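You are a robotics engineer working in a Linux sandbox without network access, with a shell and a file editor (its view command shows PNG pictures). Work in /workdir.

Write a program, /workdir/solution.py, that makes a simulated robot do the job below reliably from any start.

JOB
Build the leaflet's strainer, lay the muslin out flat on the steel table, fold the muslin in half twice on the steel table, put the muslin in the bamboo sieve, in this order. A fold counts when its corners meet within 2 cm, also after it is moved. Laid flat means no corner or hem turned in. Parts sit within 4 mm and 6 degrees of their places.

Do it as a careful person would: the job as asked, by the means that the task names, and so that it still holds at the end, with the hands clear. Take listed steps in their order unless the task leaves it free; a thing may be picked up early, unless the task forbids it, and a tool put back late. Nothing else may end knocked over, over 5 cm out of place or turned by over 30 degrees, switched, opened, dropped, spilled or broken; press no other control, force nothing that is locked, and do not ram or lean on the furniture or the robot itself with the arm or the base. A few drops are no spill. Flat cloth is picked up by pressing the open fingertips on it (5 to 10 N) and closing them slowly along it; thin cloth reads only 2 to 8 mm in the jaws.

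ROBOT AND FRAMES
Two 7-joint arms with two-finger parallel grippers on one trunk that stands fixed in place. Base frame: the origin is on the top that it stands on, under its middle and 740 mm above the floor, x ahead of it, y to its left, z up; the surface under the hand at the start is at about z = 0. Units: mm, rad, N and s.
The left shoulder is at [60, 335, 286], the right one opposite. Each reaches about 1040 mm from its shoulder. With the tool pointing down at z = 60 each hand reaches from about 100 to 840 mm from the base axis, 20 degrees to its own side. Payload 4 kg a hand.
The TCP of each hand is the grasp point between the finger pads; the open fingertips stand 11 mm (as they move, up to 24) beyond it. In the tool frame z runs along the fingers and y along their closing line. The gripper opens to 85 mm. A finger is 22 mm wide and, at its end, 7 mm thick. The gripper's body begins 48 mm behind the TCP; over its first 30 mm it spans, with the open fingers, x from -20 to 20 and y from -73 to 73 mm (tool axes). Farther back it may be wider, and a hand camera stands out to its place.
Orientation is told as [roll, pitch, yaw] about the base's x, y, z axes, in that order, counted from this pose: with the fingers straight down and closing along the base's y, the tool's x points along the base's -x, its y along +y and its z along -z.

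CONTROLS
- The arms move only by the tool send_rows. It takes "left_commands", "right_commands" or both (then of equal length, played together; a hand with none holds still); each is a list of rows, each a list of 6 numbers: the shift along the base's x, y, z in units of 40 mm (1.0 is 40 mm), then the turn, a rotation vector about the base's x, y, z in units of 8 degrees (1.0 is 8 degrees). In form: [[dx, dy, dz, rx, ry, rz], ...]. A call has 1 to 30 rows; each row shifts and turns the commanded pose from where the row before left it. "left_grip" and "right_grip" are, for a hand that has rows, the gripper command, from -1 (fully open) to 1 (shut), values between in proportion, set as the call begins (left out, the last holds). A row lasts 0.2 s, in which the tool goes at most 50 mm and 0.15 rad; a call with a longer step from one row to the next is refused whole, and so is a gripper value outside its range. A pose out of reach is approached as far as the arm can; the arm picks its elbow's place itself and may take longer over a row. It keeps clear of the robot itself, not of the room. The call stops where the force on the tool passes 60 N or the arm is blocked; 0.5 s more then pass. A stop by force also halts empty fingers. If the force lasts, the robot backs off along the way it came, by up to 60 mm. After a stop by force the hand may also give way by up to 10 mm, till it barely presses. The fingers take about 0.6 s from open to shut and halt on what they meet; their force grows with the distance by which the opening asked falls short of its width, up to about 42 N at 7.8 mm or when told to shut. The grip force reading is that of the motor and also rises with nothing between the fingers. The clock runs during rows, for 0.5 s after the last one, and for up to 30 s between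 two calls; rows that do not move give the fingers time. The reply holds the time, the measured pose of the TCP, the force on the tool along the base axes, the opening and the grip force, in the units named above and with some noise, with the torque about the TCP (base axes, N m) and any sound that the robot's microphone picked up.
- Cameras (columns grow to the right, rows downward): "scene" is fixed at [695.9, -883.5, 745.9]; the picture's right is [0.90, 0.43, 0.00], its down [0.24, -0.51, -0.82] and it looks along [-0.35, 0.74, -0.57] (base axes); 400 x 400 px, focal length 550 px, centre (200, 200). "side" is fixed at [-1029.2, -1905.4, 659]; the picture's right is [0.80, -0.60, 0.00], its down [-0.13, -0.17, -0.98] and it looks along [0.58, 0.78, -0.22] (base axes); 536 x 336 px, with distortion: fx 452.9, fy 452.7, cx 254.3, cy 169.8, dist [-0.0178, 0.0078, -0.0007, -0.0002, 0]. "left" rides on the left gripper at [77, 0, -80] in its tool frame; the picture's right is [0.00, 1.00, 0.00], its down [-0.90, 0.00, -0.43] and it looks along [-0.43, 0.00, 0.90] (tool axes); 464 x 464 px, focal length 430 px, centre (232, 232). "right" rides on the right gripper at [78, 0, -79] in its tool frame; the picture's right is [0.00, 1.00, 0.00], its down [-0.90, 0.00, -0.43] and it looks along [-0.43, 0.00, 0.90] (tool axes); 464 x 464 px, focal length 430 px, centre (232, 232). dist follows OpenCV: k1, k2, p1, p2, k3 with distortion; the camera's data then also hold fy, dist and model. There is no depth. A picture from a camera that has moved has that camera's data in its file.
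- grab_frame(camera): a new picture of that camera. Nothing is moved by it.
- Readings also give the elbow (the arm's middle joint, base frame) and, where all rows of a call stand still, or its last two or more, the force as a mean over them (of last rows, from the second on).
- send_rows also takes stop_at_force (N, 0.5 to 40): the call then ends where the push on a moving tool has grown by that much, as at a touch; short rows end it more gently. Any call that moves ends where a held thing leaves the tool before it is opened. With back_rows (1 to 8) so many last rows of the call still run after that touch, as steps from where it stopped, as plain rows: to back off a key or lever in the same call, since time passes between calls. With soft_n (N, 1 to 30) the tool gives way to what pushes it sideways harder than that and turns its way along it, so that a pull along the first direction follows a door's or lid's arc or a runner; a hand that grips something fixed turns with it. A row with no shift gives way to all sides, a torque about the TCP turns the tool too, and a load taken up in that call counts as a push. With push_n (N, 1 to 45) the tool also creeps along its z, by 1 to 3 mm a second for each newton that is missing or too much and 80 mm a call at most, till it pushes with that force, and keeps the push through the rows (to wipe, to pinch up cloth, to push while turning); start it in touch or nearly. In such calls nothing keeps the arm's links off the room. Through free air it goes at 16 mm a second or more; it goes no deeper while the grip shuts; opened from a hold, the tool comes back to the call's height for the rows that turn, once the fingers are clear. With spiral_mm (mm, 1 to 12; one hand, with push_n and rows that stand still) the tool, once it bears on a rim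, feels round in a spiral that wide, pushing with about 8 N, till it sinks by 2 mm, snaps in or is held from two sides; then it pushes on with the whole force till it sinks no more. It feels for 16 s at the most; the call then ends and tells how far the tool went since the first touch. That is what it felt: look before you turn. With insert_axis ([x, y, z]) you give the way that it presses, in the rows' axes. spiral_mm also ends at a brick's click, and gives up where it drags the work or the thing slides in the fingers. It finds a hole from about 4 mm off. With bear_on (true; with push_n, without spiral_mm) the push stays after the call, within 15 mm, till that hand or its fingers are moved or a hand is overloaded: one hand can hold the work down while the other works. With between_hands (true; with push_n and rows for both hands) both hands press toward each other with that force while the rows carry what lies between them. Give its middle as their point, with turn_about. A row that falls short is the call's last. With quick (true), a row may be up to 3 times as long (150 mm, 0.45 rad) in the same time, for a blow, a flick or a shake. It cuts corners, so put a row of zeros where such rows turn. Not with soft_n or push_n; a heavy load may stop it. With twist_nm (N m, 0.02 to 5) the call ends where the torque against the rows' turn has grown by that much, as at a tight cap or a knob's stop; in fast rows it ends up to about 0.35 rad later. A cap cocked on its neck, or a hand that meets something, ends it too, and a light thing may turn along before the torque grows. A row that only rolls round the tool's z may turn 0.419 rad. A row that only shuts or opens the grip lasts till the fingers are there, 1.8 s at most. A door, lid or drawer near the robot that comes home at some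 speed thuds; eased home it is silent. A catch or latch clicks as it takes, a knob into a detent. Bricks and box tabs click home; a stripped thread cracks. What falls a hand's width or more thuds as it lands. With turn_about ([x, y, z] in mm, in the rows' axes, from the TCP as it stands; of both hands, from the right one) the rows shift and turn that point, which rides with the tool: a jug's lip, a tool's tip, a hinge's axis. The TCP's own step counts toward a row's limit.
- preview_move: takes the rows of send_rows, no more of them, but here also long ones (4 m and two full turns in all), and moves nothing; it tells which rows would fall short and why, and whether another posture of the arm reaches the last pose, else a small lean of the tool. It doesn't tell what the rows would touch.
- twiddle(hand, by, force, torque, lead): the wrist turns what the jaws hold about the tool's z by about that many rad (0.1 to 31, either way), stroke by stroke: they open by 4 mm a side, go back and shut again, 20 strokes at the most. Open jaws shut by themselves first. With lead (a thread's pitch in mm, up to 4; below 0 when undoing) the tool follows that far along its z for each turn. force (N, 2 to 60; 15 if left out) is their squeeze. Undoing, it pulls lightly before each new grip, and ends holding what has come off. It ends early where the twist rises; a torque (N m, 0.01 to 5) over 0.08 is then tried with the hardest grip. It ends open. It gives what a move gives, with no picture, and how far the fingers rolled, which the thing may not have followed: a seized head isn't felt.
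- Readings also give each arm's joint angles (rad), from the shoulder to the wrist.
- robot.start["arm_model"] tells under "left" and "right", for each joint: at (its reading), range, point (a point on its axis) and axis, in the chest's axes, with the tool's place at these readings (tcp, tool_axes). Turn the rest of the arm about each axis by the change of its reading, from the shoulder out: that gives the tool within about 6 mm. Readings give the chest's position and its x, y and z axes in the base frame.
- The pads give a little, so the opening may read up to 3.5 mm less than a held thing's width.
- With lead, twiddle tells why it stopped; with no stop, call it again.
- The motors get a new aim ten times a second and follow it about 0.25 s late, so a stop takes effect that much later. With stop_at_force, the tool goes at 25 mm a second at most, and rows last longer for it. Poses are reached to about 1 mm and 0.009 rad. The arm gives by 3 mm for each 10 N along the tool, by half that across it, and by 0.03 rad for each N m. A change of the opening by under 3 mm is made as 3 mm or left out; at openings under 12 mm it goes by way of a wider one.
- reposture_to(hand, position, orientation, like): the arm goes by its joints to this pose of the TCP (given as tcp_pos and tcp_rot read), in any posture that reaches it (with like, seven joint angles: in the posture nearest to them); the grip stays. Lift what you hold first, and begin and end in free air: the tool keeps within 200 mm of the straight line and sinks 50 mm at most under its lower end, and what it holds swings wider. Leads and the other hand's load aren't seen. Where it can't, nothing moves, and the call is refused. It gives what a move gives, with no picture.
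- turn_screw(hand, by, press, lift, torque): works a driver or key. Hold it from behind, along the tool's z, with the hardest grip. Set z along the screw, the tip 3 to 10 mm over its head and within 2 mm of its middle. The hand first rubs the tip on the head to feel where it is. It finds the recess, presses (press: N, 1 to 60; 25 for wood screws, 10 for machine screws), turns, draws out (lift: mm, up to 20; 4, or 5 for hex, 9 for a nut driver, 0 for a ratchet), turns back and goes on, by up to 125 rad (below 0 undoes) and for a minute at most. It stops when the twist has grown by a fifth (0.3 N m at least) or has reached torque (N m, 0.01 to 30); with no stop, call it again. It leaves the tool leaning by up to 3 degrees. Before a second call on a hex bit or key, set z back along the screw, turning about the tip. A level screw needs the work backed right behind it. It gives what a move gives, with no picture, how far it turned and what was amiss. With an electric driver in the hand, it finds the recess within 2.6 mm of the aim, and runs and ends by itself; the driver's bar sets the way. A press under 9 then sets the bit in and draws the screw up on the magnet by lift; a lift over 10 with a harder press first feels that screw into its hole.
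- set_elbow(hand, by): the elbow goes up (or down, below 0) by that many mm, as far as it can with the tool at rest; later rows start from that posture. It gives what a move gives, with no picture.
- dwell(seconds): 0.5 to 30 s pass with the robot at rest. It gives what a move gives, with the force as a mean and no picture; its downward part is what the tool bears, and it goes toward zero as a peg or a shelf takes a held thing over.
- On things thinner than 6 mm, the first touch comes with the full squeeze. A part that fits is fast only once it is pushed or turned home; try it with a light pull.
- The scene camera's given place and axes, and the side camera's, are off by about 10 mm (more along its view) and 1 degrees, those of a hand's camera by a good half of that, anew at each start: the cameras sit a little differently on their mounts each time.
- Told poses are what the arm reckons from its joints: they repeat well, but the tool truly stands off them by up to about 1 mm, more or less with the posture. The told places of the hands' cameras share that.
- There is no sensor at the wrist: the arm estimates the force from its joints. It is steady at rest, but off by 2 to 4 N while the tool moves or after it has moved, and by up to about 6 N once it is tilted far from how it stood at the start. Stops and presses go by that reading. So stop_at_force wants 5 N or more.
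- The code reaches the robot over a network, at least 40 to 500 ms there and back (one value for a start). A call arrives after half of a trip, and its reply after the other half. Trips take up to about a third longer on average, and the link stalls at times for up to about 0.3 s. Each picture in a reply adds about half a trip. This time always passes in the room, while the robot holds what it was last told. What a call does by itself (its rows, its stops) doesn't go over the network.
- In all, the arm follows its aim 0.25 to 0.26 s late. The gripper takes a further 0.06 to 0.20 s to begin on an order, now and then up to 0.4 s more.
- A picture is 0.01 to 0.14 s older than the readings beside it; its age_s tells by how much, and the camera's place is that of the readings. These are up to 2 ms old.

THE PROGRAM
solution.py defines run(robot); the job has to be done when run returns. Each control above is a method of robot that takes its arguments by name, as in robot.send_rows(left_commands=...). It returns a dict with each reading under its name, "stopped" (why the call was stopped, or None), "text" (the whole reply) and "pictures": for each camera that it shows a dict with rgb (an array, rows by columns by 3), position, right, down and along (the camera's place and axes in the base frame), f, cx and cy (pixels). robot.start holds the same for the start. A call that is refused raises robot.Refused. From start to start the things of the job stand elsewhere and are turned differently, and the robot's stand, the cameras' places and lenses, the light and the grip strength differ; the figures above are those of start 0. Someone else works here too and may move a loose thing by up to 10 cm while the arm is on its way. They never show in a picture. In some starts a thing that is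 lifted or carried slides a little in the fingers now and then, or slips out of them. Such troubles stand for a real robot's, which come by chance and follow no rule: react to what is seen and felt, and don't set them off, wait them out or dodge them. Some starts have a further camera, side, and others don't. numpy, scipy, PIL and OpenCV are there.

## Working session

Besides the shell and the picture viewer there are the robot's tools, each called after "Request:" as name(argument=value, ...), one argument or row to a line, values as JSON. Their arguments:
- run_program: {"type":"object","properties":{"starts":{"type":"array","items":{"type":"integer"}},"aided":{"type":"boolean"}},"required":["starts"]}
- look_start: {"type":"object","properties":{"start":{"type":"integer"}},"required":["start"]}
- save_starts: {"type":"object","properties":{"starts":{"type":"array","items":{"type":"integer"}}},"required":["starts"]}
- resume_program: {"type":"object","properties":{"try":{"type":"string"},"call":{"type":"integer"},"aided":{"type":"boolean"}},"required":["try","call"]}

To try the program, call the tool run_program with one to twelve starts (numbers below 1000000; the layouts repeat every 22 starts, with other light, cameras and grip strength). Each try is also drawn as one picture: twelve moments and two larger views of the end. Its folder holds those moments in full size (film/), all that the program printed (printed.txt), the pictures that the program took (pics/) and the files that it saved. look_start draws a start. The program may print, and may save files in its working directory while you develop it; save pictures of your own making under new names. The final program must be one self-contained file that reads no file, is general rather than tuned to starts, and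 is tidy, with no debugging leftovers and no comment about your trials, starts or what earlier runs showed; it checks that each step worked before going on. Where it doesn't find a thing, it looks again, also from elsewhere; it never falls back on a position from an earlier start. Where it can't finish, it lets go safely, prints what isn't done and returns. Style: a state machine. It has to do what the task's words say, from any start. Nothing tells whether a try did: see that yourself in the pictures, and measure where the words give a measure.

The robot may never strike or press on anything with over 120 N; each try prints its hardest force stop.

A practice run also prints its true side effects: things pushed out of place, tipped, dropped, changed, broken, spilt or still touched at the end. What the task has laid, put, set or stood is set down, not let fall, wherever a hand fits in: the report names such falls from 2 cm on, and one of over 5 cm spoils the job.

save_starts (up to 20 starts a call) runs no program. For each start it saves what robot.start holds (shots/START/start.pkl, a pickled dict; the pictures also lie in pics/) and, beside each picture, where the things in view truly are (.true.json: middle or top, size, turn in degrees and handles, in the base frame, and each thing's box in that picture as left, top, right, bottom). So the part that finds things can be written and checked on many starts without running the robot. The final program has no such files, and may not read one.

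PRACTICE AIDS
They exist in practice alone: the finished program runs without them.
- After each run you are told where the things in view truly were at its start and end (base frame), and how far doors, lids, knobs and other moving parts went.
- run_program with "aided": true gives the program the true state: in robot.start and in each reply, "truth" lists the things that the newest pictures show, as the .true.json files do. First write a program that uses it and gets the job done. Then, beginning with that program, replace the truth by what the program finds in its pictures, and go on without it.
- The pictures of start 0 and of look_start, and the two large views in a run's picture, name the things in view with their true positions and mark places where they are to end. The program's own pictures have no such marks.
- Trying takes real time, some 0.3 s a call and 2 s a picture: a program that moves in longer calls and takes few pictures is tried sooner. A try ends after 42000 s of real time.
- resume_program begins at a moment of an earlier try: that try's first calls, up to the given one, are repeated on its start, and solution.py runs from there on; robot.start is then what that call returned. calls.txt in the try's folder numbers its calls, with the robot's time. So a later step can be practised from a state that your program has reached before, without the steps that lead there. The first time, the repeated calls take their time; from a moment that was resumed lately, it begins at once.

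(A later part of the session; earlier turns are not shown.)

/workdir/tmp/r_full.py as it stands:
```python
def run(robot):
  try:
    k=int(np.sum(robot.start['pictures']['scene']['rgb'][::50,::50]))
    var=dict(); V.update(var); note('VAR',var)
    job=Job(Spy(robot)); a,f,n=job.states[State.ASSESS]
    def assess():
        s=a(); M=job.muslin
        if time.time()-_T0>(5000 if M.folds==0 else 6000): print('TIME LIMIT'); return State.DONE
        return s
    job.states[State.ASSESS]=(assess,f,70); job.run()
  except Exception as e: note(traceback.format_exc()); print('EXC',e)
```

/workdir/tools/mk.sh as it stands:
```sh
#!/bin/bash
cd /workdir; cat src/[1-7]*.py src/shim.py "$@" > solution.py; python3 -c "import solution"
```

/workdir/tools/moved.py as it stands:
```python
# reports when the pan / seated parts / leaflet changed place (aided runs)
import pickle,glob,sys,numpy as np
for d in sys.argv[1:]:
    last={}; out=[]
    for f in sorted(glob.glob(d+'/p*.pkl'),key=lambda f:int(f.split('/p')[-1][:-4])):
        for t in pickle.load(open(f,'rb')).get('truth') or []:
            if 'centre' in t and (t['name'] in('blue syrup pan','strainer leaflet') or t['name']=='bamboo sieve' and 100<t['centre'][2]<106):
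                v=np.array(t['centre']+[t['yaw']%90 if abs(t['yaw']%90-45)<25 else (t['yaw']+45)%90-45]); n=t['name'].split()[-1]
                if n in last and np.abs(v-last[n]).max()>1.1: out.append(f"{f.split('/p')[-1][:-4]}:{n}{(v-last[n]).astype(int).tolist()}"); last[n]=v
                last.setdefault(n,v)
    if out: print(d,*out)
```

```bash
cd /workdir; grep -v "pan \|panfit" runs/094_start185/log.txt | cut -c1-260 | head -50
```

```text
[0 t0 r4] STATE SURVEY
[0 t0 r4] STATE INSPECT
[4 t240 r14] STATE ADD_BATTEN
[21 t268 r48] examine [261.1 231.4 329.2  43.8 177.1] [([340.0, -425.0, 79.0], 0.0, 0), ([423.0, 176.0, 41.0], -178.0, 94)]
[21 t268 r48] tip over ((1.72), 'left', ([  0.,  -4.,  34., 180.,   0.,   0.]), ([534.7, 271.9,  29.7, 150. ,   0. , -46. ]))
[24 t276 r56] close up 0.72 0.42
[34 t294 r80] STATE INSPECT
[39 t303 r90] STATE ADD_BATTEN
[50 t320 r110] examine [299.5 353.2 487.7 457.3 240.3] [([340.0, -425.0, 79.0], 0.0, 0), ([559.0, 288.0, 12.0], 150.0, 90)]
[50 t320 r110] tip over ((1.63), 'left', ([ 0., -4., 34.,  0.,  0.,  0.]), ([544. , 346.6,  29.7, 180. ,   0. ,  46. ]))
[52 t324 r115] close up 0.77 1.0
[56 t331 r122]    ! send_rows ['stopped in row 4 (left hand): the held thing left the tool; the commanded pose is now the measured one']
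[56 t331 r122] SETBACK stopped in row 4 (left hand): the held thing left the tool; the commanded pose is now the measured one
[58 t335 r126] STATE INSPECT
[62 t341 r134] STATE ADD_BATTEN
[73 t359 r155] examine [242.1 276.7 466.6 417.8 196.4] [([340.0, -425.0, 79.0], 0.0, 0), ([546.0, 270.0, 12.0], 152.0, 90)]
[73 t359 r155] tip over ((1.64), 'left', ([ 0., -4., 34.,  0.,  0.,  0.]), ([544. , 346.6,  29.7, 180. ,   0. ,  46. ]))
[75 t364 r160] close up 0.77 1.0
[79 t371 r167]    ! send_rows ['stopped in row 5 (left hand): the held thing left the tool; the commanded pose is now the measured one']
[79 t371 r167] SETBACK stopped in row 5 (left hand): the held thing left the tool; the commanded pose is now the measured one
[81 t375 r172] STATE INSPECT
[85 t381 r181] STATE ADD_BATTEN
[96 t398 r200] examine [239.8 222.4 338.2 312.8 150.6] [([340.0, -425.0, 79.0], 0.0, 0), ([600.0, 370.0, 9.0], 153.0, 87)]
[96 t398 r200] tip over ((1.63), 'left', ([ 0., -4., 34.,  0.,  0.,  0.]), ([544. , 346.6,  29.7, 180. ,   0. ,  46. ]))
[98 t402 r204] close up 0.76 0.61
[108 t420 r223] STATE INSPECT
[110 t426 r228]    ! reposture_to []
[114 t433 r234] STATE ADD_BATTEN
[125 t450 r252] examine [487.5 394.7 313.1 297.3 181.2] [([340.0, -425.0, 79.0], 0.0, 0), ([544.0, 337.0, 13.0], -180.0, 0)]
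[127 t455 r256] close up 0.74 1.0
[138 t481 r290] touched left [ 338.6 -314.8   95.   180.1   20.    -0. ] False [ 0.3 -0.  -0.1 -0.2  0.3  0.2] [ 0.9 -0.1  3.7] [([340.0, -425.0, 79.0], 0.0, 0), ([340.0, -315.0, 79.0], 180.0, 0), ([283.0, 208.0, 21.0], 72.0, 0)]
[140 t484 r293] STATE INSPECT
[145 t495 r304] STATE ADD_SIEVE
[154 t508 r319] examine [400.] [([340.0, -425.0, 79.0], 0.0, 0), ([340.0, -315.0, 79.0], 180.0, 0)]
[156 t513 r324] close up 0.26 1.0
[167 t539 r361] touched right [ 339.1 -474.   117.9  180.     0.6   -0.7] False [ 0.4 -0.2 -0.6 -0.  -0.3 -0.2] [1.5 1.6 1.4] [([340.0, -425.0, 79.0], 0.0, 0), ([340.0, -315.0, 79.0], 180.0, 0), ([340.0, -370.0, 105.0], 90.0, 1)]
[169 t542 r364] STATE INSPECT
[173 t549 r373] BUILT
```

```bash
cd /workdir; sed -i 's/(5000 if M.folds==0 else 6000)/(5500 if M.folds==0 else 6800)/' tmp/r_full.py; tools/mk.sh tmp/r_full.py
```

```text
(no output)
```

Request:
run_program(
  starts=[189,190,191,192,193,194,195,197,198,199,218,208],
  aided=true,
)

```text
start 189: the program ran to its end; ended at 650 s after 290 calls; force stops 0; side effects: none; picture: runs/095_start189/film.png
truly, at the start (base frame, mm): sieve batten middle [451.0, 262.0, 13.0], turned -89.0 degrees; sieve batten middle [556.0, 225.0, 13.0], turned -65.0 degrees; bamboo sieve middle [273.0, 264.0, 21.0], turned 12.0 degrees; muslin middle [288.0, 19.0, 16.0], its own corners [[396.0, 32.0, 4.0], [325.0, 86.0, 1.0], [246.0, -22.0, 12.0], [278.0, -93.0, 1.0]], 23% lying open; steel table top [320.0, -4.0, 0.0], turned 90.0 degrees; bamboo sieve top [273.0, 264.0, 4.0], turned -168.0 degrees; strainer leaflet middle [607.0, -159.0, 133.0], turned -96.0 degrees; light switch rocker middle [734.0, 200.0, 453.0], turned to 7.0 degrees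 (shut -7.0, open 7.0); blue syrup pan middle [340.0, -320.0, 38.0], turned 0.0 degrees
truly, at the end (base frame, mm): sieve batten middle [340.0, -374.0, 79.0], turned 0.0 degrees; sieve batten middle [340.0, -265.0, 79.0], turned 0.0 degrees; bamboo sieve middle [340.0, -319.0, 104.0], turned 0.0 degrees; muslin middle [341.0, -317.0, 91.0], its own corners [[263.0, -241.0, 88.0], [266.0, -248.0, 100.0], [267.0, -255.0, 93.0], [260.0, -246.0, 88.0]], 26% lying open; steel table top [320.0, -4.0, 0.0], turned 90.0 degrees; bamboo sieve top [340.0, -319.0, 87.0], turned -180.0 degrees; blue syrup pan middle [340.0, -320.0, 38.0], turned 0.0 degrees; strainer leaflet middle [607.0, -159.0, 133.0], turned -96.0 degrees; light switch rocker middle [734.0, 200.0, 453.0], turned to 7.0 degrees (shut -7.0, open 7.0)
truly, parts that move: light switch rocker turns from -7 (shut) to 7 (open) degrees: 7 at the start, 7 to 7 on the way, 7 at the end
Done.

start 190: the program ran to its end; ended at 1351 s after 565 calls; force stops 0; side effects: none; picture: runs/095_start190/film.png
truly, at the start (base frame, mm): sieve batten middle [436.0, 286.0, 13.0], turned -112.0 degrees; sieve batten middle [594.0, 298.0, 13.0], turned 58.0 degrees; bamboo sieve middle [229.0, 214.0, 21.0], turned -89.0 degrees; muslin middle [296.0, -33.0, 15.0], its own corners [[411.0, -34.0, 1.0], [353.0, 38.0, 2.0], [229.0, -60.0, 5.0], [232.0, -128.0, 1.0]], 23% lying open; steel table top [320.0, -4.0, 0.0], turned 90.0 degrees; bamboo sieve top [229.0, 214.0, 4.0], turned 91.0 degrees; strainer leaflet middle [590.0, -178.0, 133.0], turned -91.0 degrees; blue syrup pan middle [340.0, -320.0, 38.0], turned 0.0 degrees; light switch rocker middle [735.0, 200.0, 453.0], turned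 to 7.0 degrees (shut -7.0, open 7.0)
truly, at the end (base frame, mm): sieve batten middle [341.0, -376.0, 79.0], turned 180.0 degrees; sieve batten middle [341.0, -267.0, 79.0], turned 0.0 degrees; bamboo sieve middle [341.0, -321.0, 104.0], turned -90.0 degrees; muslin middle [384.0, 175.0, 7.0], its own corners [[465.0, 95.0, 2.0], [343.0, 333.0, 2.0], [216.0, 135.0, 6.0], [474.0, 121.0, 1.0]], 49% lying open; steel table top [320.0, -4.0, 0.0], turned 90.0 degrees; bamboo sieve top [341.0, -321.0, 87.0], turned 180.0 degrees; blue syrup pan middle [340.0, -321.0, 38.0], turned 0.0 degrees; strainer leaflet middle [590.0, -178.0, 133.0], turned -91.0 degrees; light switch rocker middle [735.0, 200.0, 453.0], turned to 7.0 degrees (shut -7.0, open 7.0)
truly, parts that move: light switch rocker turns from -7 (shut) to 7 (open) degrees: 7 at the start, 7 to 7 on the way, 7 at the end
UNFOLD: the muslin is not between the fingers
TIME LIMIT
Done.

start 191: the program ran to its end; ended at 598 s after 265 calls; force stops 0; side effects: none; picture: runs/095_start191/film.png
truly, at the start (base frame, mm): sieve batten middle [442.0, 260.0, 13.0], turned -86.0 degrees; sieve batten middle [590.0, 158.0, 13.0], turned -50.0 degrees; bamboo sieve middle [269.0, 189.0, 21.0], turned 75.0 degrees; muslin middle [382.0, -80.0, 14.0], its own corners [[494.0, -103.0, 1.0], [461.0, -7.0, 1.0], [313.0, -92.0, 1.0], [300.0, -174.0, 1.0]], 26% lying open; steel table top [320.0, -54.0, 0.0], turned 90.0 degrees; bamboo sieve top [269.0, 189.0, 4.0], turned -105.0 degrees; strainer leaflet middle [610.0, -188.0, 133.0], turned -90.0 degrees; light switch rocker middle [734.0, 150.0, 453.0], turned to 7.0 degrees (shut -7.0, open 7.0); blue syrup pan middle [340.0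, -370.0, 38.0], turned 0.0 degrees
truly, at the end (base frame, mm): sieve batten middle [339.0, -425.0, 79.0], turned 0.0 degrees; sieve batten middle [340.0, -316.0, 79.0], turned 0.0 degrees; bamboo sieve middle [339.0, -370.0, 104.0], turned 91.0 degrees; muslin middle [340.0, -374.0, 90.0], its own corners [[269.0, -293.0, 88.0], [268.0, -299.0, 88.0], [269.0, -295.0, 96.0], [269.0, -292.0, 98.0]], 25% lying open; steel table top [320.0, -54.0, 0.0], turned 90.0 degrees; bamboo sieve top [339.0, -370.0, 87.0], turned -179.0 degrees; blue syrup pan middle [340.0, -370.0, 38.0], turned 0.0 degrees; strainer leaflet middle [610.0, -188.0, 133.0], turned -90.0 degrees; light switch rocker middle [734.0, 150.0, 453.0], turned to 7.0 degrees (shut -7.0, open 7.0)
truly, parts that move: light switch rocker turns from -7 (shut) to 7 (open) degrees: 7 at the start, 7 to 7 on the way, 7 at the end
Done.

start 192: the program ran to its end; ended at 673 s after 272 calls; force stops 0; side effects: none; picture: runs/095_start192/film.png
truly, at the start (base frame, mm): sieve batten middle [442.0, 219.0, 13.0], turned -84.0 degrees; sieve batten middle [590.0, 238.0, 13.0], turned -44.0 degrees; bamboo sieve middle [245.0, 278.0, 21.0], turned 6.0 degrees; muslin middle [298.0, -41.0, 14.0], its own corners [[413.0, -60.0, 3.0], [362.0, 12.0, 2.0], [226.0, -43.0, 1.0], [212.0, -123.0, 1.0]], 23% lying open; steel table top [320.0, -4.0, 0.0], turned 90.0 degrees; bamboo sieve top [245.0, 278.0, 4.0], turned -174.0 degrees; strainer leaflet middle [613.0, -194.0, 133.0], turned -93.0 degrees; light switch rocker middle [735.0, 200.0, 453.0], turned to 7.0 degrees (shut -7.0, open 7.0); blue syrup pan middle [340.0, -320.0, 38.0], turned 0.0 degrees
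truly, at the end (base frame, mm): sieve batten middle [340.0, -375.0, 79.0], turned 0.0 degrees; sieve batten middle [341.0, -266.0, 79.0], turned 0.0 degrees; bamboo sieve middle [340.0, -319.0, 104.0], turned 0.0 degrees; muslin middle [346.0, -320.0, 91.0], its own corners [[260.0, -262.0, 90.0], [262.0, -257.0, 98.0], [262.0, -254.0, 99.0], [267.0, -269.0, 88.0]], 26% lying open; steel table top [320.0, -4.0, 0.0], turned 90.0 degrees; bamboo sieve top [340.0, -319.0, 87.0], turned -180.0 degrees; blue syrup pan middle [340.0, -320.0, 38.0], turned 0.0 degrees; strainer leaflet middle [613.0, -194.0, 133.0], turned -93.0 degrees; light switch rocker middle [735.0, 200.0, 453.0], turned to 7.0 degrees (shut -7.0, open 7.0)
truly, parts that move: light switch rocker turns from -7 (shut) to 7 (open) degrees: 7 at the start, 7 to 7 on the way, 7 at the end
Done.

start 193: the program ran to its end; ended at 654 s after 287 calls; force stops 0; side effects: none; picture: runs/095_start193/film.png
truly, at the start (base frame, mm): sieve batten middle [459.0, 315.0, 13.0], turned -89.0 degrees; sieve batten middle [530.0, 196.0, 13.0], turned 91.0 degrees; bamboo sieve middle [251.0, 209.0, 21.0], turned -94.0 degrees; muslin middle [312.0, -73.0, 16.0], its own corners [[433.0, -80.0, 6.0], [370.0, -16.0, 1.0], [218.0, -80.0, 1.0], [323.0, -198.0, 1.0]], 25% lying open; steel table top [320.0, -4.0, 0.0], turned 90.0 degrees; bamboo sieve top [251.0, 209.0, 4.0], turned 86.0 degrees; strainer leaflet middle [593.0, -169.0, 133.0], turned -86.0 degrees; light switch rocker middle [735.0, 200.0, 453.0], turned to 7.0 degrees (shut -7.0, open 7.0); blue syrup pan middle [340.0, -320.0, 38.0], turned 0.0 degrees
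truly, at the end (base frame, mm): sieve batten middle [340.0, -375.0, 79.0], turned 0.0 degrees; sieve batten middle [340.0, -266.0, 79.0], turned -180.0 degrees; bamboo sieve middle [340.0, -318.0, 104.0], turned -90.0 degrees; muslin middle [330.0, -323.0, 91.0], its own corners [[256.0, -250.0, 90.0], [257.0, -251.0, 96.0], [259.0, -252.0, 97.0], [265.0, -261.0, 88.0]], 25% lying open; steel table top [320.0, -4.0, 0.0], turned 90.0 degrees; bamboo sieve top [340.0, -318.0, 87.0], turned -180.0 degrees; blue syrup pan middle [340.0, -320.0, 38.0], turned 0.0 degrees; strainer leaflet middle [593.0, -169.0, 133.0], turned -86.0 degrees; light switch rocker middle [735.0, 200.0, 453.0], turned to 7.0 degrees (shut -7.0, open 7.0)
truly, parts that move: light switch rocker turns from -7 (shut) to 7 (open) degrees: 7 at the start, 7 to 7 on the way, 7 at the end
ADD_BATTEN: stopped in row 6 (left hand): the held thing left the tool; the commanded pose is now the measured one
Done.

start 194: the program ran to its end; ended at 747 s after 304 calls; force stops 0; side effects: none; picture: runs/095_start194/film.png
truly, at the start (base frame, mm): sieve batten middle [399.0, 202.0, 13.0], turned -76.0 degrees; sieve batten middle [537.0, 227.0, 13.0], turned -94.0 degrees; bamboo sieve middle [209.0, 152.0, 21.0], turned 5.0 degrees; muslin middle [268.0, -90.0, 17.0], its own corners [[367.0, -131.0, 3.0], [345.0, -59.0, 1.0], [178.0, -75.0, 1.0], [214.0, -183.0, 1.0]], 23% lying open; steel table top [320.0, -54.0, 0.0], turned 90.0 degrees; bamboo sieve top [209.0, 152.0, 4.0], turned -175.0 degrees; strainer leaflet middle [599.0, -168.0, 133.0], turned -94.0 degrees; light switch rocker middle [734.0, 150.0, 453.0], turned to 7.0 degrees (shut -7.0, open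 7.0); blue syrup pan middle [340.0, -370.0, 38.0], turned 0.0 degrees
truly, at the end (base frame, mm): sieve batten middle [340.0, -425.0, 79.0], turned 0.0 degrees; sieve batten middle [340.0, -315.0, 79.0], turned 180.0 degrees; bamboo sieve middle [342.0, -369.0, 104.0], turned -1.0 degrees; muslin middle [342.0, -375.0, 90.0], its own corners [[284.0, -293.0, 104.0], [271.0, -296.0, 89.0], [272.0, -296.0, 90.0], [272.0, -296.0, 94.0]], 25% lying open; steel table top [320.0, -54.0, 0.0], turned 90.0 degrees; bamboo sieve top [342.0, -369.0, 87.0], turned 179.0 degrees; blue syrup pan middle [340.0, -370.0, 38.0], turned 0.0 degrees; strainer leaflet middle [599.0, -168.0, 133.0], turned -94.0 degrees; light switch rocker middle [734.0, 150.0, 453.0], turned to 7.0 degrees (shut -7.0, open 7.0)
truly, parts that move: light switch rocker turns from -7 (shut) to 7 (open) degrees: 7 at the start, 7 to 7 on the way, 7 at the end
ADD_BATTEN: the batten is not between the fingers
ASSESS: the left hand fell short of its place
Done.

start 195: the program ran to its end; ended at 1586 s after 620 calls; force stops 0; side effects: none; picture: runs/095_start195/film.png
truly, at the start (base frame, mm): sieve batten middle [437.0, 232.0, 13.0], turned -98.0 degrees; sieve batten middle [608.0, 234.0, 13.0], turned -107.0 degrees; bamboo sieve middle [257.0, 243.0, 21.0], turned -105.0 degrees; muslin middle [359.0, 0.0, 13.0], its own corners [[474.0, -48.0, 1.0], [431.0, 47.0, 1.0], [294.0, 5.0, 7.0], [302.0, -107.0, 1.0]], 28% lying open; steel table top [320.0, -4.0, 0.0], turned 90.0 degrees; bamboo sieve top [257.0, 243.0, 4.0], turned 75.0 degrees; strainer leaflet middle [587.0, -141.0, 133.0], turned -87.0 degrees; light switch rocker middle [735.0, 200.0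, 453.0], turned to 7.0 degrees (shut -7.0, open 7.0); blue syrup pan middle [340.0, -320.0, 38.0], turned 0.0 degrees
truly, at the end (base frame, mm): sieve batten middle [344.0, -379.0, 79.0], turned -179.0 degrees; sieve batten middle [340.0, -270.0, 79.0], turned -179.0 degrees; bamboo sieve middle [342.0, -325.0, 104.0], turned -89.0 degrees; muslin middle [341.0, -326.0, 90.0], its own corners [[261.0, -258.0, 88.0], [271.0, -250.0, 88.0], [275.0, -252.0, 94.0], [263.0, -256.0, 96.0]], 26% lying open; bamboo sieve top [342.0, -325.0, 87.0], turned -179.0 degrees; blue syrup pan middle [342.0, -324.0, 38.0], turned 1.0 degrees; light switch rocker middle [735.0, 200.0, 453.0], turned to 7.0 degrees (shut -7.0, open 7.0); strainer leaflet middle [587.0, -141.0, 133.0], turned -87.0 degrees
truly, parts that move: light switch rocker turns from -7 (shut) to 7 (open) degrees: 7 at the start, 7 to 7 on the way, 7 at the end
Done.

start 197: the program ran to its end; ended at 844 s after 315 calls; force stops 0; side effects: none; picture: runs/095_start197/film.png
truly, at the start (base frame, mm): sieve batten middle [616.0, 275.0, 13.0], turned -107.0 degrees; sieve batten middle [465.0, 233.0, 13.0], turned -97.0 degrees; bamboo sieve middle [262.0, 221.0, 21.0], turned 10.0 degrees; muslin middle [279.0, -47.0, 15.0], its own corners [[398.0, -53.0, 1.0], [326.0, 3.0, 2.0], [189.0, -74.0, 1.0], [226.0, -156.0, 1.0]], 25% lying open; steel table top [320.0, -4.0, 0.0], turned 90.0 degrees; bamboo sieve top [262.0, 221.0, 4.0], turned -170.0 degrees; strainer leaflet middle [619.0, -98.0, 133.0], turned -88.0 degrees; light switch rocker middle [734.0, 200.0, 453.0], turned to 7.0 degrees (shut -7.0, open 7.0); blue syrup pan middle [340.0, -320.0, 38.0],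 turned 0.0 degrees
truly, at the end (base frame, mm): sieve batten middle [341.0, -265.0, 79.0], turned -180.0 degrees; sieve batten middle [341.0, -375.0, 79.0], turned 0.0 degrees; bamboo sieve middle [340.0, -319.0, 104.0], turned 1.0 degrees; muslin middle [341.0, -318.0, 91.0], its own corners [[260.0, -243.0, 93.0], [267.0, -250.0, 101.0], [268.0, -249.0, 103.0], [270.0, -239.0, 88.0]], 26% lying open; bamboo sieve top [340.0, -319.0, 87.0], turned -179.0 degrees; blue syrup pan middle [340.0, -320.0, 38.0], turned 0.0 degrees; light switch rocker middle [734.0, 200.0, 453.0], turned to 7.0 degrees (shut -7.0, open 7.0)
truly, parts that move: light switch rocker turns from -7 (shut) to 7 (open) degrees: 7 at the start, 7 to 7 on the way, 7 at the end
Done.

start 198: the program ran to its end; ended at 1165 s after 485 calls; force stops 0; side effects: none; picture: runs/095_start198/film.png
truly, at the start (base frame, mm): sieve batten middle [520.0, 203.0, 13.0], turned -94.0 degrees; sieve batten middle [342.0, 234.0, 13.0], turned -103.0 degrees; bamboo sieve middle [162.0, 147.0, 21.0], turned 3.0 degrees; muslin middle [270.0, -79.0, 14.0], its own corners [[385.0, -83.0, 1.0], [323.0, -18.0, 2.0], [193.0, -106.0, 1.0], [182.0, -171.0, 1.0]], 24% lying open; steel table top [320.0, -55.0, 0.0], turned 90.0 degrees; bamboo sieve top [162.0, 147.0, 4.0], turned -177.0 degrees; strainer leaflet middle [612.0, -175.0, 133.0], turned -95.0 degrees; light switch rocker middle [735.0, 150.0, 453.0], turned to 7.0 degrees (shut -7.0, open 7.0); blue syrup pan middle [340.0, -370.0, 38.0], turned 0.0 degrees
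truly, at the end (base frame, mm): sieve batten middle [340.0, -425.0, 79.0], turned 0.0 degrees; sieve batten middle [340.0, -316.0, 79.0], turned 180.0 degrees; bamboo sieve middle [340.0, -370.0, 104.0], turned 0.0 degrees; muslin middle [339.0, -369.0, 94.0], its own corners [[258.0, -299.0, 91.0], [257.0, -303.0, 97.0], [264.0, -304.0, 95.0], [268.0, -313.0, 87.0]], 23% lying open; steel table top [320.0, -55.0, 0.0], turned 90.0 degrees; bamboo sieve top [340.0, -370.0, 87.0], turned -180.0 degrees; blue syrup pan middle [340.0, -370.0, 38.0], turned 0.0 degrees; strainer leaflet middle [612.0, -175.0, 133.0], turned -95.0 degrees; light switch rocker middle [735.0, 150.0, 453.0], turned to 7.0 degrees (shut -7.0, open 7.0)
truly, parts that move: light switch rocker turns from -7 (shut) to 7 (open) degrees: 7 at the start, 7 to 7 on the way, 7 at the end
ADD_BATTEN: stopped in row 5 (right hand): the held thing left the tool; the commanded pose is now the measured one
LAY_OUT: the muslin is not between the fingers
LAY_OUT: the muslin is not between the fingers
Done.

start 199: the program ran to its end; ended at 1490 s after 539 calls; force stops 0; side effects: none; picture: runs/095_start199/film.png
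truly, at the start (base frame, mm): sieve batten middle [402.0, 360.0, 13.0], turned -88.0 degrees; sieve batten middle [502.0, 361.0, 13.0], turned -74.0 degrees; bamboo sieve middle [261.0, 332.0, 21.0], turned 0.0 degrees; muslin middle [304.0, 47.0, 17.0], its own corners [[406.0, 7.0, 1.0], [360.0, 85.0, 2.0], [201.0, 85.0, 1.0], [269.0, -52.0, 1.0]], 20% lying open; steel table top [270.0, 45.0, 0.0], turned 90.0 degrees; bamboo sieve top [261.0, 332.0, 4.0], turned -180.0 degrees; strainer leaflet middle [545.0, -37.0, 133.0], turned -93.0 degrees; light switch rocker middle [685.0, 250.0, 453.0], turned to 7.0 degrees (shut -7.0, open 7.0); blue syrup pan middle [290.0, -270.0, 38.0], turned 0.0 degrees
truly, at the end (base frame, mm): sieve batten middle [290.0, -216.0, 79.0], turned 0.0 degrees; sieve batten middle [290.0, -326.0, 79.0], turned 0.0 degrees; bamboo sieve middle [290.0, -270.0, 104.0], turned 0.0 degrees; muslin middle [275.0, 276.0, 3.0], its own corners [[107.0, 416.0, 7.0], [413.0, 438.0, 1.0], [442.0, 148.0, 13.0], [150.0, 150.0, 1.0]], 91% lying open; steel table top [270.0, 45.0, 0.0], turned 90.0 degrees; bamboo sieve top [290.0, -270.0, 87.0], turned -180.0 degrees; light switch rocker middle [685.0, 250.0, 453.0], turned to 7.0 degrees (shut -7.0, open 7.0); blue syrup pan middle [290.0, -270.0, 38.0], turned 0.0 degrees
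truly, parts that move: light switch rocker turns from -7 (shut) to 7 (open) degrees: 7 at the start, 7 to 7 on the way, 7 at the end
TIME LIMIT
Done.

start 218: the program ran to its end; ended at 1568 s after 569 calls; force stops 0; side effects: none; picture: runs/095_start218/film.png
truly, at the start (base frame, mm): sieve batten middle [380.0, 173.0, 13.0], turned -89.0 degrees; sieve batten middle [500.0, 260.0, 13.0], turned -119.0 degrees; bamboo sieve middle [156.0, 148.0, 21.0], turned 91.0 degrees; muslin middle [295.0, -52.0, 15.0], its own corners [[404.0, -29.0, 12.0], [305.0, 64.0, 10.0], [294.0, -114.0, 29.0], [329.0, -192.0, 1.0]], 24% lying open; steel table top [270.0, -55.0, 0.0], turned 90.0 degrees; bamboo sieve top [156.0, 148.0, 4.0], turned -89.0 degrees; strainer leaflet middle [538.0, -112.0, 133.0], turned -87.0 degrees; light switch rocker middle [685.0, 150.0, 453.0], turned to 7.0 degrees (shut -7.0, open 7.0); blue syrup pan middle [290.0, -370.0, 38.0], turned 0.0 degrees
truly, at the end (base frame, mm): sieve batten middle [290.0, -425.0, 79.0], turned 0.0 degrees; sieve batten middle [289.0, -316.0, 79.0], turned 180.0 degrees; bamboo sieve middle [291.0, -370.0, 104.0], turned 90.0 degrees; muslin middle [226.0, -10.0, 2.0], its own corners [[83.0, 138.0, 2.0], [377.0, 140.0, 1.0], [374.0, -167.0, 9.0], [80.0, -144.0, 18.0]], 92% lying open; steel table top [270.0, -55.0, 0.0], turned 90.0 degrees; bamboo sieve top [291.0, -370.0, 87.0], turned -180.0 degrees; blue syrup pan middle [290.0, -370.0, 38.0], turned 0.0 degrees; light switch rocker middle [685.0, 150.0, 453.0], turned to 7.0 degrees (shut -7.0, open 7.0); strainer leaflet middle [538.0, -112.0, 133.0], turned -87.0 degrees
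truly, parts that move: light switch rocker turns from -7 (shut) to 7 (open) degrees: 7 at the start, 7 to 7 on the way, 7 at the end
LAY_OUT: stopped in row 3 (right hand): the held thing left the tool; the commanded pose is now the measured one
TIME LIMIT
Done.

start 208: the program ran to its end; ended at 1163 s after 618 calls; force stops 0; side effects: muslin on the floor; picture: runs/095_start208/film.png
truly, at the start (base frame, mm): sieve batten middle [448.0, 312.0, 13.0], turned -98.0 degrees; sieve batten middle [594.0, 312.0, 13.0], turned -66.0 degrees; bamboo sieve middle [244.0, 220.0, 21.0], turned 95.0 degrees; muslin middle [380.0, -42.0, 16.0], its own corners [[486.0, -92.0, 1.0], [465.0, 6.0, 2.0], [295.0, -72.0, 1.0], [323.0, -144.0, 1.0]], 24% lying open; steel table top [320.0, -4.0, 0.0], turned 90.0 degrees; bamboo sieve top [244.0, 220.0, 4.0], turned -85.0 degrees; strainer leaflet middle [600.0, -118.0, 133.0], turned -83.0 degrees; light switch rocker middle [734.0, 200.0, 453.0], turned to 7.0 degrees (shut -7.0, open 7.0); blue syrup pan middle [340.0, -320.0, 38.0], turned 0.0 degrees
truly, at the end (base frame, mm): sieve batten middle [340.0, -374.0, 79.0], turned 0.0 degrees; sieve batten middle [341.0, -264.0, 79.0], turned 0.0 degrees; bamboo sieve middle [340.0, -319.0, 104.0], turned 90.0 degrees; muslin middle [265.0, 473.0, -731.0], its own corners [[110.0, 463.0, -722.0], [131.0, 456.0, -732.0], [394.0, 482.0, -736.0], [385.0, 394.0, -739.0]], 32% lying open; steel table top [320.0, -4.0, 0.0], turned 90.0 degrees; bamboo sieve top [340.0, -319.0, 87.0], turned 180.0 degrees; blue syrup pan middle [340.0, -319.0, 38.0], turned 0.0 degrees; light switch rocker middle [734.0, 200.0, 453.0], turned to 7.0 degrees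 (shut -7.0, open 7.0); strainer leaflet middle [600.0, -118.0, 133.0], turned -83.0 degrees
truly, parts that move: light switch rocker turns from -7 (shut) to 7 (open) degrees: 7 at the start, 7 to 7 on the way, 7 at the end
ASSESS: the muslin is not in view on the table
ASSESS: the muslin is not in view on the table
ASSESS: the muslin is not in view on the table
ASSESS: the muslin is not in view on the table
ASSESS: the muslin is not in view on the table
ASSESS: the muslin is not in view on the table
ASSESS: the muslin is not in view on the table
ASSESS: the muslin is not in view on the table
ASSESS: the muslin is not in view on the table
ASSESS: the muslin is not in view on the table
ASSESS: the muslin is not in view on the table
ASSESS: the muslin is not in view on the table
ASSESS: the muslin is not in view on the table
ASSESS: the muslin is not in view on the table
ASSESS: the muslin is not in view on the table
ASSESS: the muslin is not in view on the table
ASSESS: the muslin is not in view on the table
ASSESS: the muslin is not in view on the table
ASSESS: the muslin is not in view on the table
Not done: folding the muslin twice, putting the muslin in the sieve.
```

```bash
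cd /workdir; python3 tools/fs.py 095 | cut -c1-900; python3 tools/moved.py runs/095*
```

```text
== 95_start189  r262 .21 LAY@118T .68 LAY@133H .95
   F@146#1 g7.7,8.0 P .95<298/298,296/296>
   F@157#1 g1.9,8.0 P .93<292/292,291/291> sm.... .96<301/301,310/310>
   F@193#1 g1.9,8.3 .48<7/9,6/11> x[3,-4,3,-1] tu .47<6/8,6/11>
   F@218#2 g3.2,2.9 .25<14/15> x9,13 PRESS@235. .24<14/14> x9,8 rise11,15 r1765
   ST@251 g3.2 END<15/15> r2038 r2038
== 95_start190  r266 .22 LAY@116T .71 LAY@133H .96 sm..... .95
   F@176#1 g4.5,1.6 .49<8/8,10/10> x[0,2,2,1] tu .49<8/8,10/10>
   F@202#2 g3.2,3.5 .25<21/21> x16,18 UN@217 .32 LAY@231T .67 LAY@245H .96
   F@261#1 g1.3,1.9 .49<15/16,20/20> x[-7,4,4,0] tu .49<14/15,19/19>
   F@286#2 g2.9,3.2 .26<35/35> x20,28 UN@303 .43 LAY@318T .72 LAY@333Hq .91 sm.... .92 sm. .92 LAY@379Hf .92 sm.. .93 sm. .9
   F@418#1 g1.6,1.9 .46<8/13,8/13> x[-8,-1,4,-19] tu .47<9/13,7/12>
   F@443#2 g2.4,7.7 P .46<9/12,4/11> x[-4,-9,-8,-1]
   F@456#2 g7.2,7.7 P .47<9/12,4/11> x[-4,-10,-6,0]
   F@469#2 g6.4,3.2 P .47<8/12,2/11> x[-4,-9,-10,1]
   F@480#2 g6.7,4.0 P .46<9/12,1/11> x[-4,-8,-15,0]
   F@491#2 g7.2,4.0 P .46<9/13,2/11> x[-5,-8,-16,1]
   F@502#2 g6.4,4.0 .25<23/27> x10,18 UN@517 !ot between the fingers .25 UN@533 .33 LAY@548T .47 r5674
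== 95_start191  r268 .24 LAY@122T .72 LAY@137H .95 sm.. .95
   F@167#1 g1.6,2.0 .48<5/5,4/4> x[-1,3,2,4] tu .48<5/5,5/5>
   F@192#2 g3.2,2.4 .24<5/10> x3,2 PRESS@209. .24<11/13> x6,7 rise9,15 r1644
   ST@226 g2.8 END<7/12> r1918 r1918
== 95_start192  r278 .22 LAY@116T .83 LAY@133H .95 sm.. .93
   F@162#1 g5.2,2.0 .49<21/22,4/4> x[-7,-6,5,2] tu .49<21/23,4/4>
   F@187#2 g3.2,8.5 P .48<21/22,4/5> x[-1,-2,-4,0]
   F@200#2 g3.2,4.0 .25<19/21> x7,12 PRESS@217. .25<26/27> x10,16 rise4,16 r1802
   ST@233 g2.9 END<16/19> r2105 r2105
== 95_start193  !s now the measured one r332 .23 LAY@146T .73 LAY@162H .96 sm.. .96
   F@191#1 g1.6,1.6 .5<3/3,5/7> x[3,2,2,4] tu .49<4/4,4/7>
   F@217#2 g4.0,3.6 .25<8/11> x7,12 PRESS@232. .25<8/11> x8,12 rise9,15 r1580
   ST@248 g2.8 END<14/15> r1913 r1913
== 95_start194  !ot between the fingers r349 .2 LAY@142Tq !ell short of its place END<268/268> .31 LAY@163T .53 LAY@179H .94 sm.. .96
   F@208#1 g2.2,1.4 .49<1/11,8/8> x[-2,0,0,2] tu .48<0/12,6/7>
   F@234#2 g3.2,2.5 .25<16/25> x5,8 PRESS@249. .25<15/19> x7,10 rise14,18 r1974
   ST@265 g2.9 END<13/20> r2262 r2262
== 95_start195  r299 .27 LAY@118Tq .66 LAY@132H .94 sm.... .95
   F@171#1 g6.3,1.9 P .96<301/301,306/306>
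   F@182#1 g4.8,1.9 .49<7/18,7/7> x[0,2,8,3] tu .48<8/19,5/7>
   F@210#2 g6.3,3.7 P .48<7/18,6/7> x[-3,-1,-4,1]
   F@223#2 g7.0,6.3 P .47<8/18,5/6> x[-4,-1,-8,1]
   F@236#2 g3.7,3.0 .25<18/19> x14,20 UN@253 .28 LAY@267T .27 LAY@281T .48 LAY@296T .87 sm..... .84 sm...... .96
   F@382#1 g1.9,1.9 .49<9/16,9/12> x[-4,0,3,2] tu .49<7/14,9/12>
   F@408#2 g3.3,4.1 .24<16/25> x8,12 PRESS@425. .24<14/20> x9,13 rise16,22 UN@436 .24 LAY@451T .34 LAY@466T .41 LAY@481T .9 sm.. .95 sm. .95
   F@522#1 g1.9,2.2 .48<4/5,8/8> x[-5,2,-2,4] tu .48<3/4,8/8>
   F@548#2 g3.3,3.0 .25<16/17> x6,10 PRESS@565. .25<16/17> x7,12 rise5,13 r5858
   ST@581 g3.3 END<15/16> r6107 r6107
== 95_start197  r277 .23 LAY@115T .8 LAY@131H .88 sm....... .93 sm..... .93
   F@217#1 g2.0,2.0 .49<6/9,9/9> x[-2,-2,10,0] tu .48<7/10,9/9>
   F@242#2 g3.2,3.5 .24<11/18> x6,8 PRESS@260. .25<11/13> x7,10 rise12,17 r2235
   ST@276 g2.8 END<11/18> r2578 r2578
== 95_start198  !s now the measured one r328 .22 LAY@143T !ot between the fingers .26 LAY@159T .44 LAY@173T .83 sm....... .94
   F@234#1 g1.8,7.7 P .94<292/292,304/305>
   F@245#1 g2.1,1.8 .47<17/24,7/8> x[-2,-7,0,0] tu .48<16/24,8/9>
   F@271#2 g2.4,2.1 .25<28/28> x11,20 UN@286 .2 SH@304 .2 LAY@314Tq .32 LAY@329T ! .32 LAY@343T .93 sm..... .94
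   F@387#1 g2.1,1.0 .48<26/26,3/3> x[0,2,0,-9] tu .48<26/26,2/2>
   F@412#2 g2.8,3.5 .24<13/14> x2,4 PRESS@429. .24<12/14> x2,4 rise7,13 r3974
   ST@445 g2.8 END<17/18> r4254 r4254
== 95_start199  r312 .2 LAY@120Tq .57 LAY@134H .92 sm.... .95
   F@173#1 g1.7,2.1 .49<13/18,7/7> x[3,-5,4,2] tu .49<12/17,6/6>
   F@201#2 g3.1,3.1 .25<21/24> x10,15 UN@218 .16 LAY@236T .34 LAY@254T .54 LAY@268H .8 sm..... .84 sm..... .94
   F@346#1 g1.7,8.0 P .93<291/291,303/303>
   F@360#1 g2.1,8.4 P .9<298/298,291/291>
   F@374#1 g2.1,5.7 .47<21/24,26/28> x[-3,-3,3,-4] tu .47<22/25,27/28>
   F@402#2 g3.6,3.1 .26<40/42> x16,24 UN@419 .36 LAY@435T .47 LAY@450T .88 sm.. .89 sm... .89 LAY@519Hf .9 r5633
== 95_start208  r262 .21 LAY@119T .92 sm.... .97 sm. .97 LAY@167Hf .96
   F@183#1 g1.6,1.6 .49<12/16,6/11> x[3,-6,9,-7] tu .48<12/15,6/12>
   F@209#2 g3.1,4.3 .24<14/18> x9,12 PRESS@226. .24<13/16> x10,6 rise6,13 r1749
   ST@242 g2.7 END<25/27> RETRIEVE@272 END<161/163> .21 LAY@288Tq .37 LAY@302T .5 LAY@317T !t in view on the table END<285/285> ! END<285/285> ! END<285/285> ! END<285/285> ! END<285/285> ! END<285/285> ! END<285/285> ! END<285/285> ! END<285/285> ! END<285/285> ! END<285/285> ! END<285/285> ! END<285/285> ! END<285/285> ! END<285/285> ! END<285/285> ! END<285/285> ! END<285/285> ! r3403
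== 95_start218  r286 .23 LAY@120Tq .58 LAY@135Hq .93 sm... .93
   F@170#1 g1.6,2.0 .49<4/10,7/8> x[-4,-1,5,4] tu .47<12/16,6/6>
   F@199#2 g7.6,2.8 P .46<13/17,7/8> x[-8,2,-2,-23]
   F@215#2 g3.6,5.2 .26<27/29> x15,26 UN@232 .41 LAY@249Tq .41 LAY@265Tq !s now the measured one .41 LAY@283Tq .33 LAY@298Tq .34 LAY@316Tq .57 LAY@332Hq .78 LAY@346Tq .91 sm...... .93 sm. .93 LAY@407Hfq .83 sm..... .92 sm.. .93 LAY@465Hfq .88 sm...... .89 sm..... .87 LAY@553Hfq .93 r5563
runs/095_start195 085:pan[2, -4, 0, 1]
```

```bash
cd /workdir; awk -F'[][ ]' '$2>=226 && $2<=345' runs/095_start208/log.txt | cut -c1-250 | grep -v "STATE\|off \[\|pan"; awk -F'[][ ]' '$2>=68 && $2<=88' runs/095_start195/log.txt | cut -c1-250
```

```text
[226 t512 r1669] LOOK 2 0.24 [160.5 154.7 160.9 146. ] [11.7 13.4  8.1  8.4] [432.6 308.8] [([[513, 382, 8], [512, 369, 1], [509, 381, 14], [505, 381, 3]], 28.0, 0.25, [7, 9, 12, 14, 15, 18])]
[226 t512 r1669] EXCESS [ 5.8  3.5  8.6 -7. ]
[230 t525 r1721] stroke None left [466.8 340.   24.7 132.3   0.    6. ] [ 0.2  0.7  4.7 -0.1 -0.2 -0.1] [-1.8  0.9 -1. ] [-1.5 -1.7 11.4]
[234 t530 r1733] LOOK 2 0.24 [158.2 150.3 163.3 147.9] [11.1 11.3  8.7  8.5] [431.5 305.6] [([[510, 383, 6], [508, 370, 1], [504, 382, 11], [502, 381, 3]], 26.0, 0.25, [8, 8, 9, 13, 14, 16])]
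[234 t530 r1733] EXCESS [ 5.2 -4.  10.1 -7.1]
[237 t539 r1740] RISE 6.32 559 12.62
[242 t549 r1749] BUILT
[242 t549 r1750] STOW [([180.,   0.,  90.]), ([224.7,   0. ,  38. ]), ([224.7,   0. ,  32. ]), ([224.7,   0. ,  31. ]), ([224.7,   0. ,  30. ]), ([224.7,   0. ,  27. ])]
[242 t549 r1750] SLIDE 0.0 [{'left': ([431.5, 305.6,  24. , 134.5,   0. ,   0. ])}, {'left': ([410. , 330. ,  24. , 134.5,   0. ,   0. ])}, {'left': ([410., 330.,  24., 180.,   0.,   0.])}, {'left': ([360. , 379.7,  24. , 180. ,   0. ,   0. ])}]
[252 t569 r1814] slid [ 3.1 -8.4]
[254 t578 r1821]    ! reposture_to []
[257 t584 r1827] snap b [[366, 484, -17], [375, 469, -18], [361, 483, -7], [361, 475, -15]] (27.0, 0.25, [10, 11, 11, 16, 18, 23])
[260 t589 r1846] pinched [2.7] [-2.3  3.2  4.5]
[261 t589 r1848] snap c [[367, 489, 0], [375, 465, 0], [361, 484, 1], [362, 483, 1]] (27.0, 0.25, [1, 8, 8, 22, 24, 25])
[265 t600 r1970] snap o [[403, -373, 366], [419, -377, 347], [403, -380, 362], [404, -379, 362]] (366.0, 0.09, [1, 7, 8, 21, 22, 25])
[272 t618 r2035] END ((0.95), ([ -0.4, -28.5,  16.9,   5.1])) [([[284, -228, 93], [306, -238, 87], [282, -243, 98], [281, -242, 90]], 113.0, 0.23, [8, 15, 16, 25, 25, 27])]
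[272 t618 r2036] UNFOLD -0.91 ({'right': ([ 335.5, -335.4,  111.6,  270. ,    0. ,    0. ])}, (([290., 248.]), 270))
[277 t629 r2107] pinched [5.9] [([ 0.3, -0.7])]
[285 t650 r2259] END None [([[353, 117, 7], [277, 176, 1], [387, 58, 27], [383, 56, 20]], 41.0, 0.23, [8, 69, 71, 96, 161, 163])]
[288 t655 r2265] LOOK 2 0.21 [198.3 138.  107.2 175.1] [24.5 23.4 19.9 21.7] [295.8  79.8] [([[353, 117, 7], [277, 176, 1], [387, 58, 27], [383, 56, 20]], 41.0, 0.23, [8, 69, 71, 96, 161, 163])]
[288 t655 r2265] PAIR [(2.3), (3.28), (3.44)]
[288 t655 r2270] GRASP 45 False quick 60 [320 190]
[292 t671 r2338] pinched [2.3, 2.0] [([ 3. , -0.4]), ([-4.3,  3. ])]
[295 t676 r2402] stretch 287 117.2 [2.3, 2.0]
[302 t689 r2482] LOOK 2 0.37 [311.8 155.8 211.1 188.4] [18.2 19.2 18.6 38. ] [310.4 251.4] [([[237, 143, 8], [250, 136, 11], [481, 302, 1], [373, 223, 1]], 40.0, 0.38, [15, 134, 151, 158, 285, 291])]
[302 t689 r2482] PAIR [(1.63), (3.0), (3.01)]
[302 t689 r2484] GRASP 45 False  270 [290. 248.]
[306 t706 r2569] pinched [2.0, 2.0] [([1.1, 3.2]), ([ 0.9, -0.5])]
[310 t717 r2674] stretch 287 279.53 [2.3, 2.0]
[317 t732 r2764] LOOK 2 0.5 [397.7 229.3 133.3 220. ] [17.1 63.8 23.4 23.9] [307.6 186.9] [([[453, 89, 17], [427, 116, 22], [142, 124, 14], [306, 343, 1]], 27.0, 0.51, [38, 258, 274, 285, 294, 313])]
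[317 t732 r2764] PAIR [(0.95), (1.26), (1.62)]
[317 t732 r2768] GRASP 45 False  270 [290. 248.]
[323 t752 r2834] pinched [2.0, 5.9] [([18. , -1.6]), ([-15.8,   3.4])]
[326 t763 r2941]    ! send_rows ['right hand out of reach, approached as far as the arm can: row 6 (row 6: the arm would meet the other arm; short by 20.0 mm and 0.07 rad)']
[327 t764 r2953]    ! send_rows ['stops so far: 1', 'stopped in row 3 (left hand): the arm was blocked (arm near the other arm); the commanded pose is now the measured one']
[327 t764 r2953] stretch 287 248.94 [2.0, 2.7]
[328 t765 r2964]    ! send_rows ['left hand out of reach, approached as far as the arm can: row 1 (row 1: the arm would meet the other arm; short by 23.0 mm and 0.07 rad)', 'stops so far: 1']
[329 t766 r2975]    ! send_rows ['stops so far: 1']
[330 t767 r2980]    ! send_rows ['right hand out of reach, approached as far as the arm can: row 2 (row 2: the arm would meet the other arm; short by 4.0 mm and 0.0 rad)', 'stops so far: 1']
[331 t768 r2982]    ! send_rows ['right hand out of reach, approached as far as the arm can: row 1 (row 1: the arm would meet the other arm; short by 17.0 mm and 0.0 rad)', 'stops so far: 1']
[332 t775 r2987]    ! send_rows ['stops so far: 1']
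[333 t776 r2989]    ! send_rows ['stops so far: 1']
[336 t779 r2992]    ! send_rows ['stops so far: 1']
[339 t782 r2996]    ! send_rows ['stops so far: 1']
[342 t784 r2999]    ! send_rows ['stops so far: 1']
[344 t784 r3000] SETBACK the muslin is not in view on the table
[345 t788 r3004]    ! send_rows ['stops so far: 1']
[68 t145 r155] close up 0.74 0.97
[76 t166 r181] held [(([ 340. , -265.2,  115.4,    0.2,   -0.3,   -0.1]), (0.97)), (([ 340. , -265.2,  115.5,    0.2,   -0.3,   -0.1]), (0.97)), (([ 340. , -265.2,  115.5,    0.2,   -0.3,   -0.1]), (0.97))] expected [ 339.5 -265.2  115.8    0.2   -0.
[79 t170 r188] touched left [ 339.7 -265.5   93.1    0.2   -0.     0. ] True [ 0.2 -0.1  6.  -0.   0.   0.2] [ 1.3  2.6 -0.1] [([341.0, -375.0, 79.0], -180.0, 0), ([340.0, -266.0, 86.0], -180.0, 0), ([257.0, 243.0, 21.0], -105.0, 0)]
[80 t188 r220]    ! send_rows ['the left tool went since the first touch: [-0.3, -3.7, -4.8]']
[80 t188 r220] spiral [-0.1 -3.5 -5.7  0.9 -0.4 -0.5] [([344.0, -379.0, 79.0], -179.0, 0), ([340.0, -270.0, 79.0], -179.0, 0), ([257.0, 243.0, 21.0], -105.0, 0)]
[82 t191 r224] STATE INSPECT
[87 t202 r235] panfit [ 342.  -324.8   -0.     1.1    0.     0. ] 1.71 0.96
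[87 t202 r235] pan [ 342.  -324.8   -0.     1.1    0.     0. ] [(([ 339.2, -269.8,   66.5,    1. ,    0.1,    0. ]), (0.96)), (([ 343.9, -379.4,   67. ,    1.1,    0.2,   -0. ]), (0.78))] [([342.0, -324.0, 38.0], 1.0, 0)] [([344.0, -379.0, 79.0], -17
[87 t202 r235] STATE ADD_SIEVE
```

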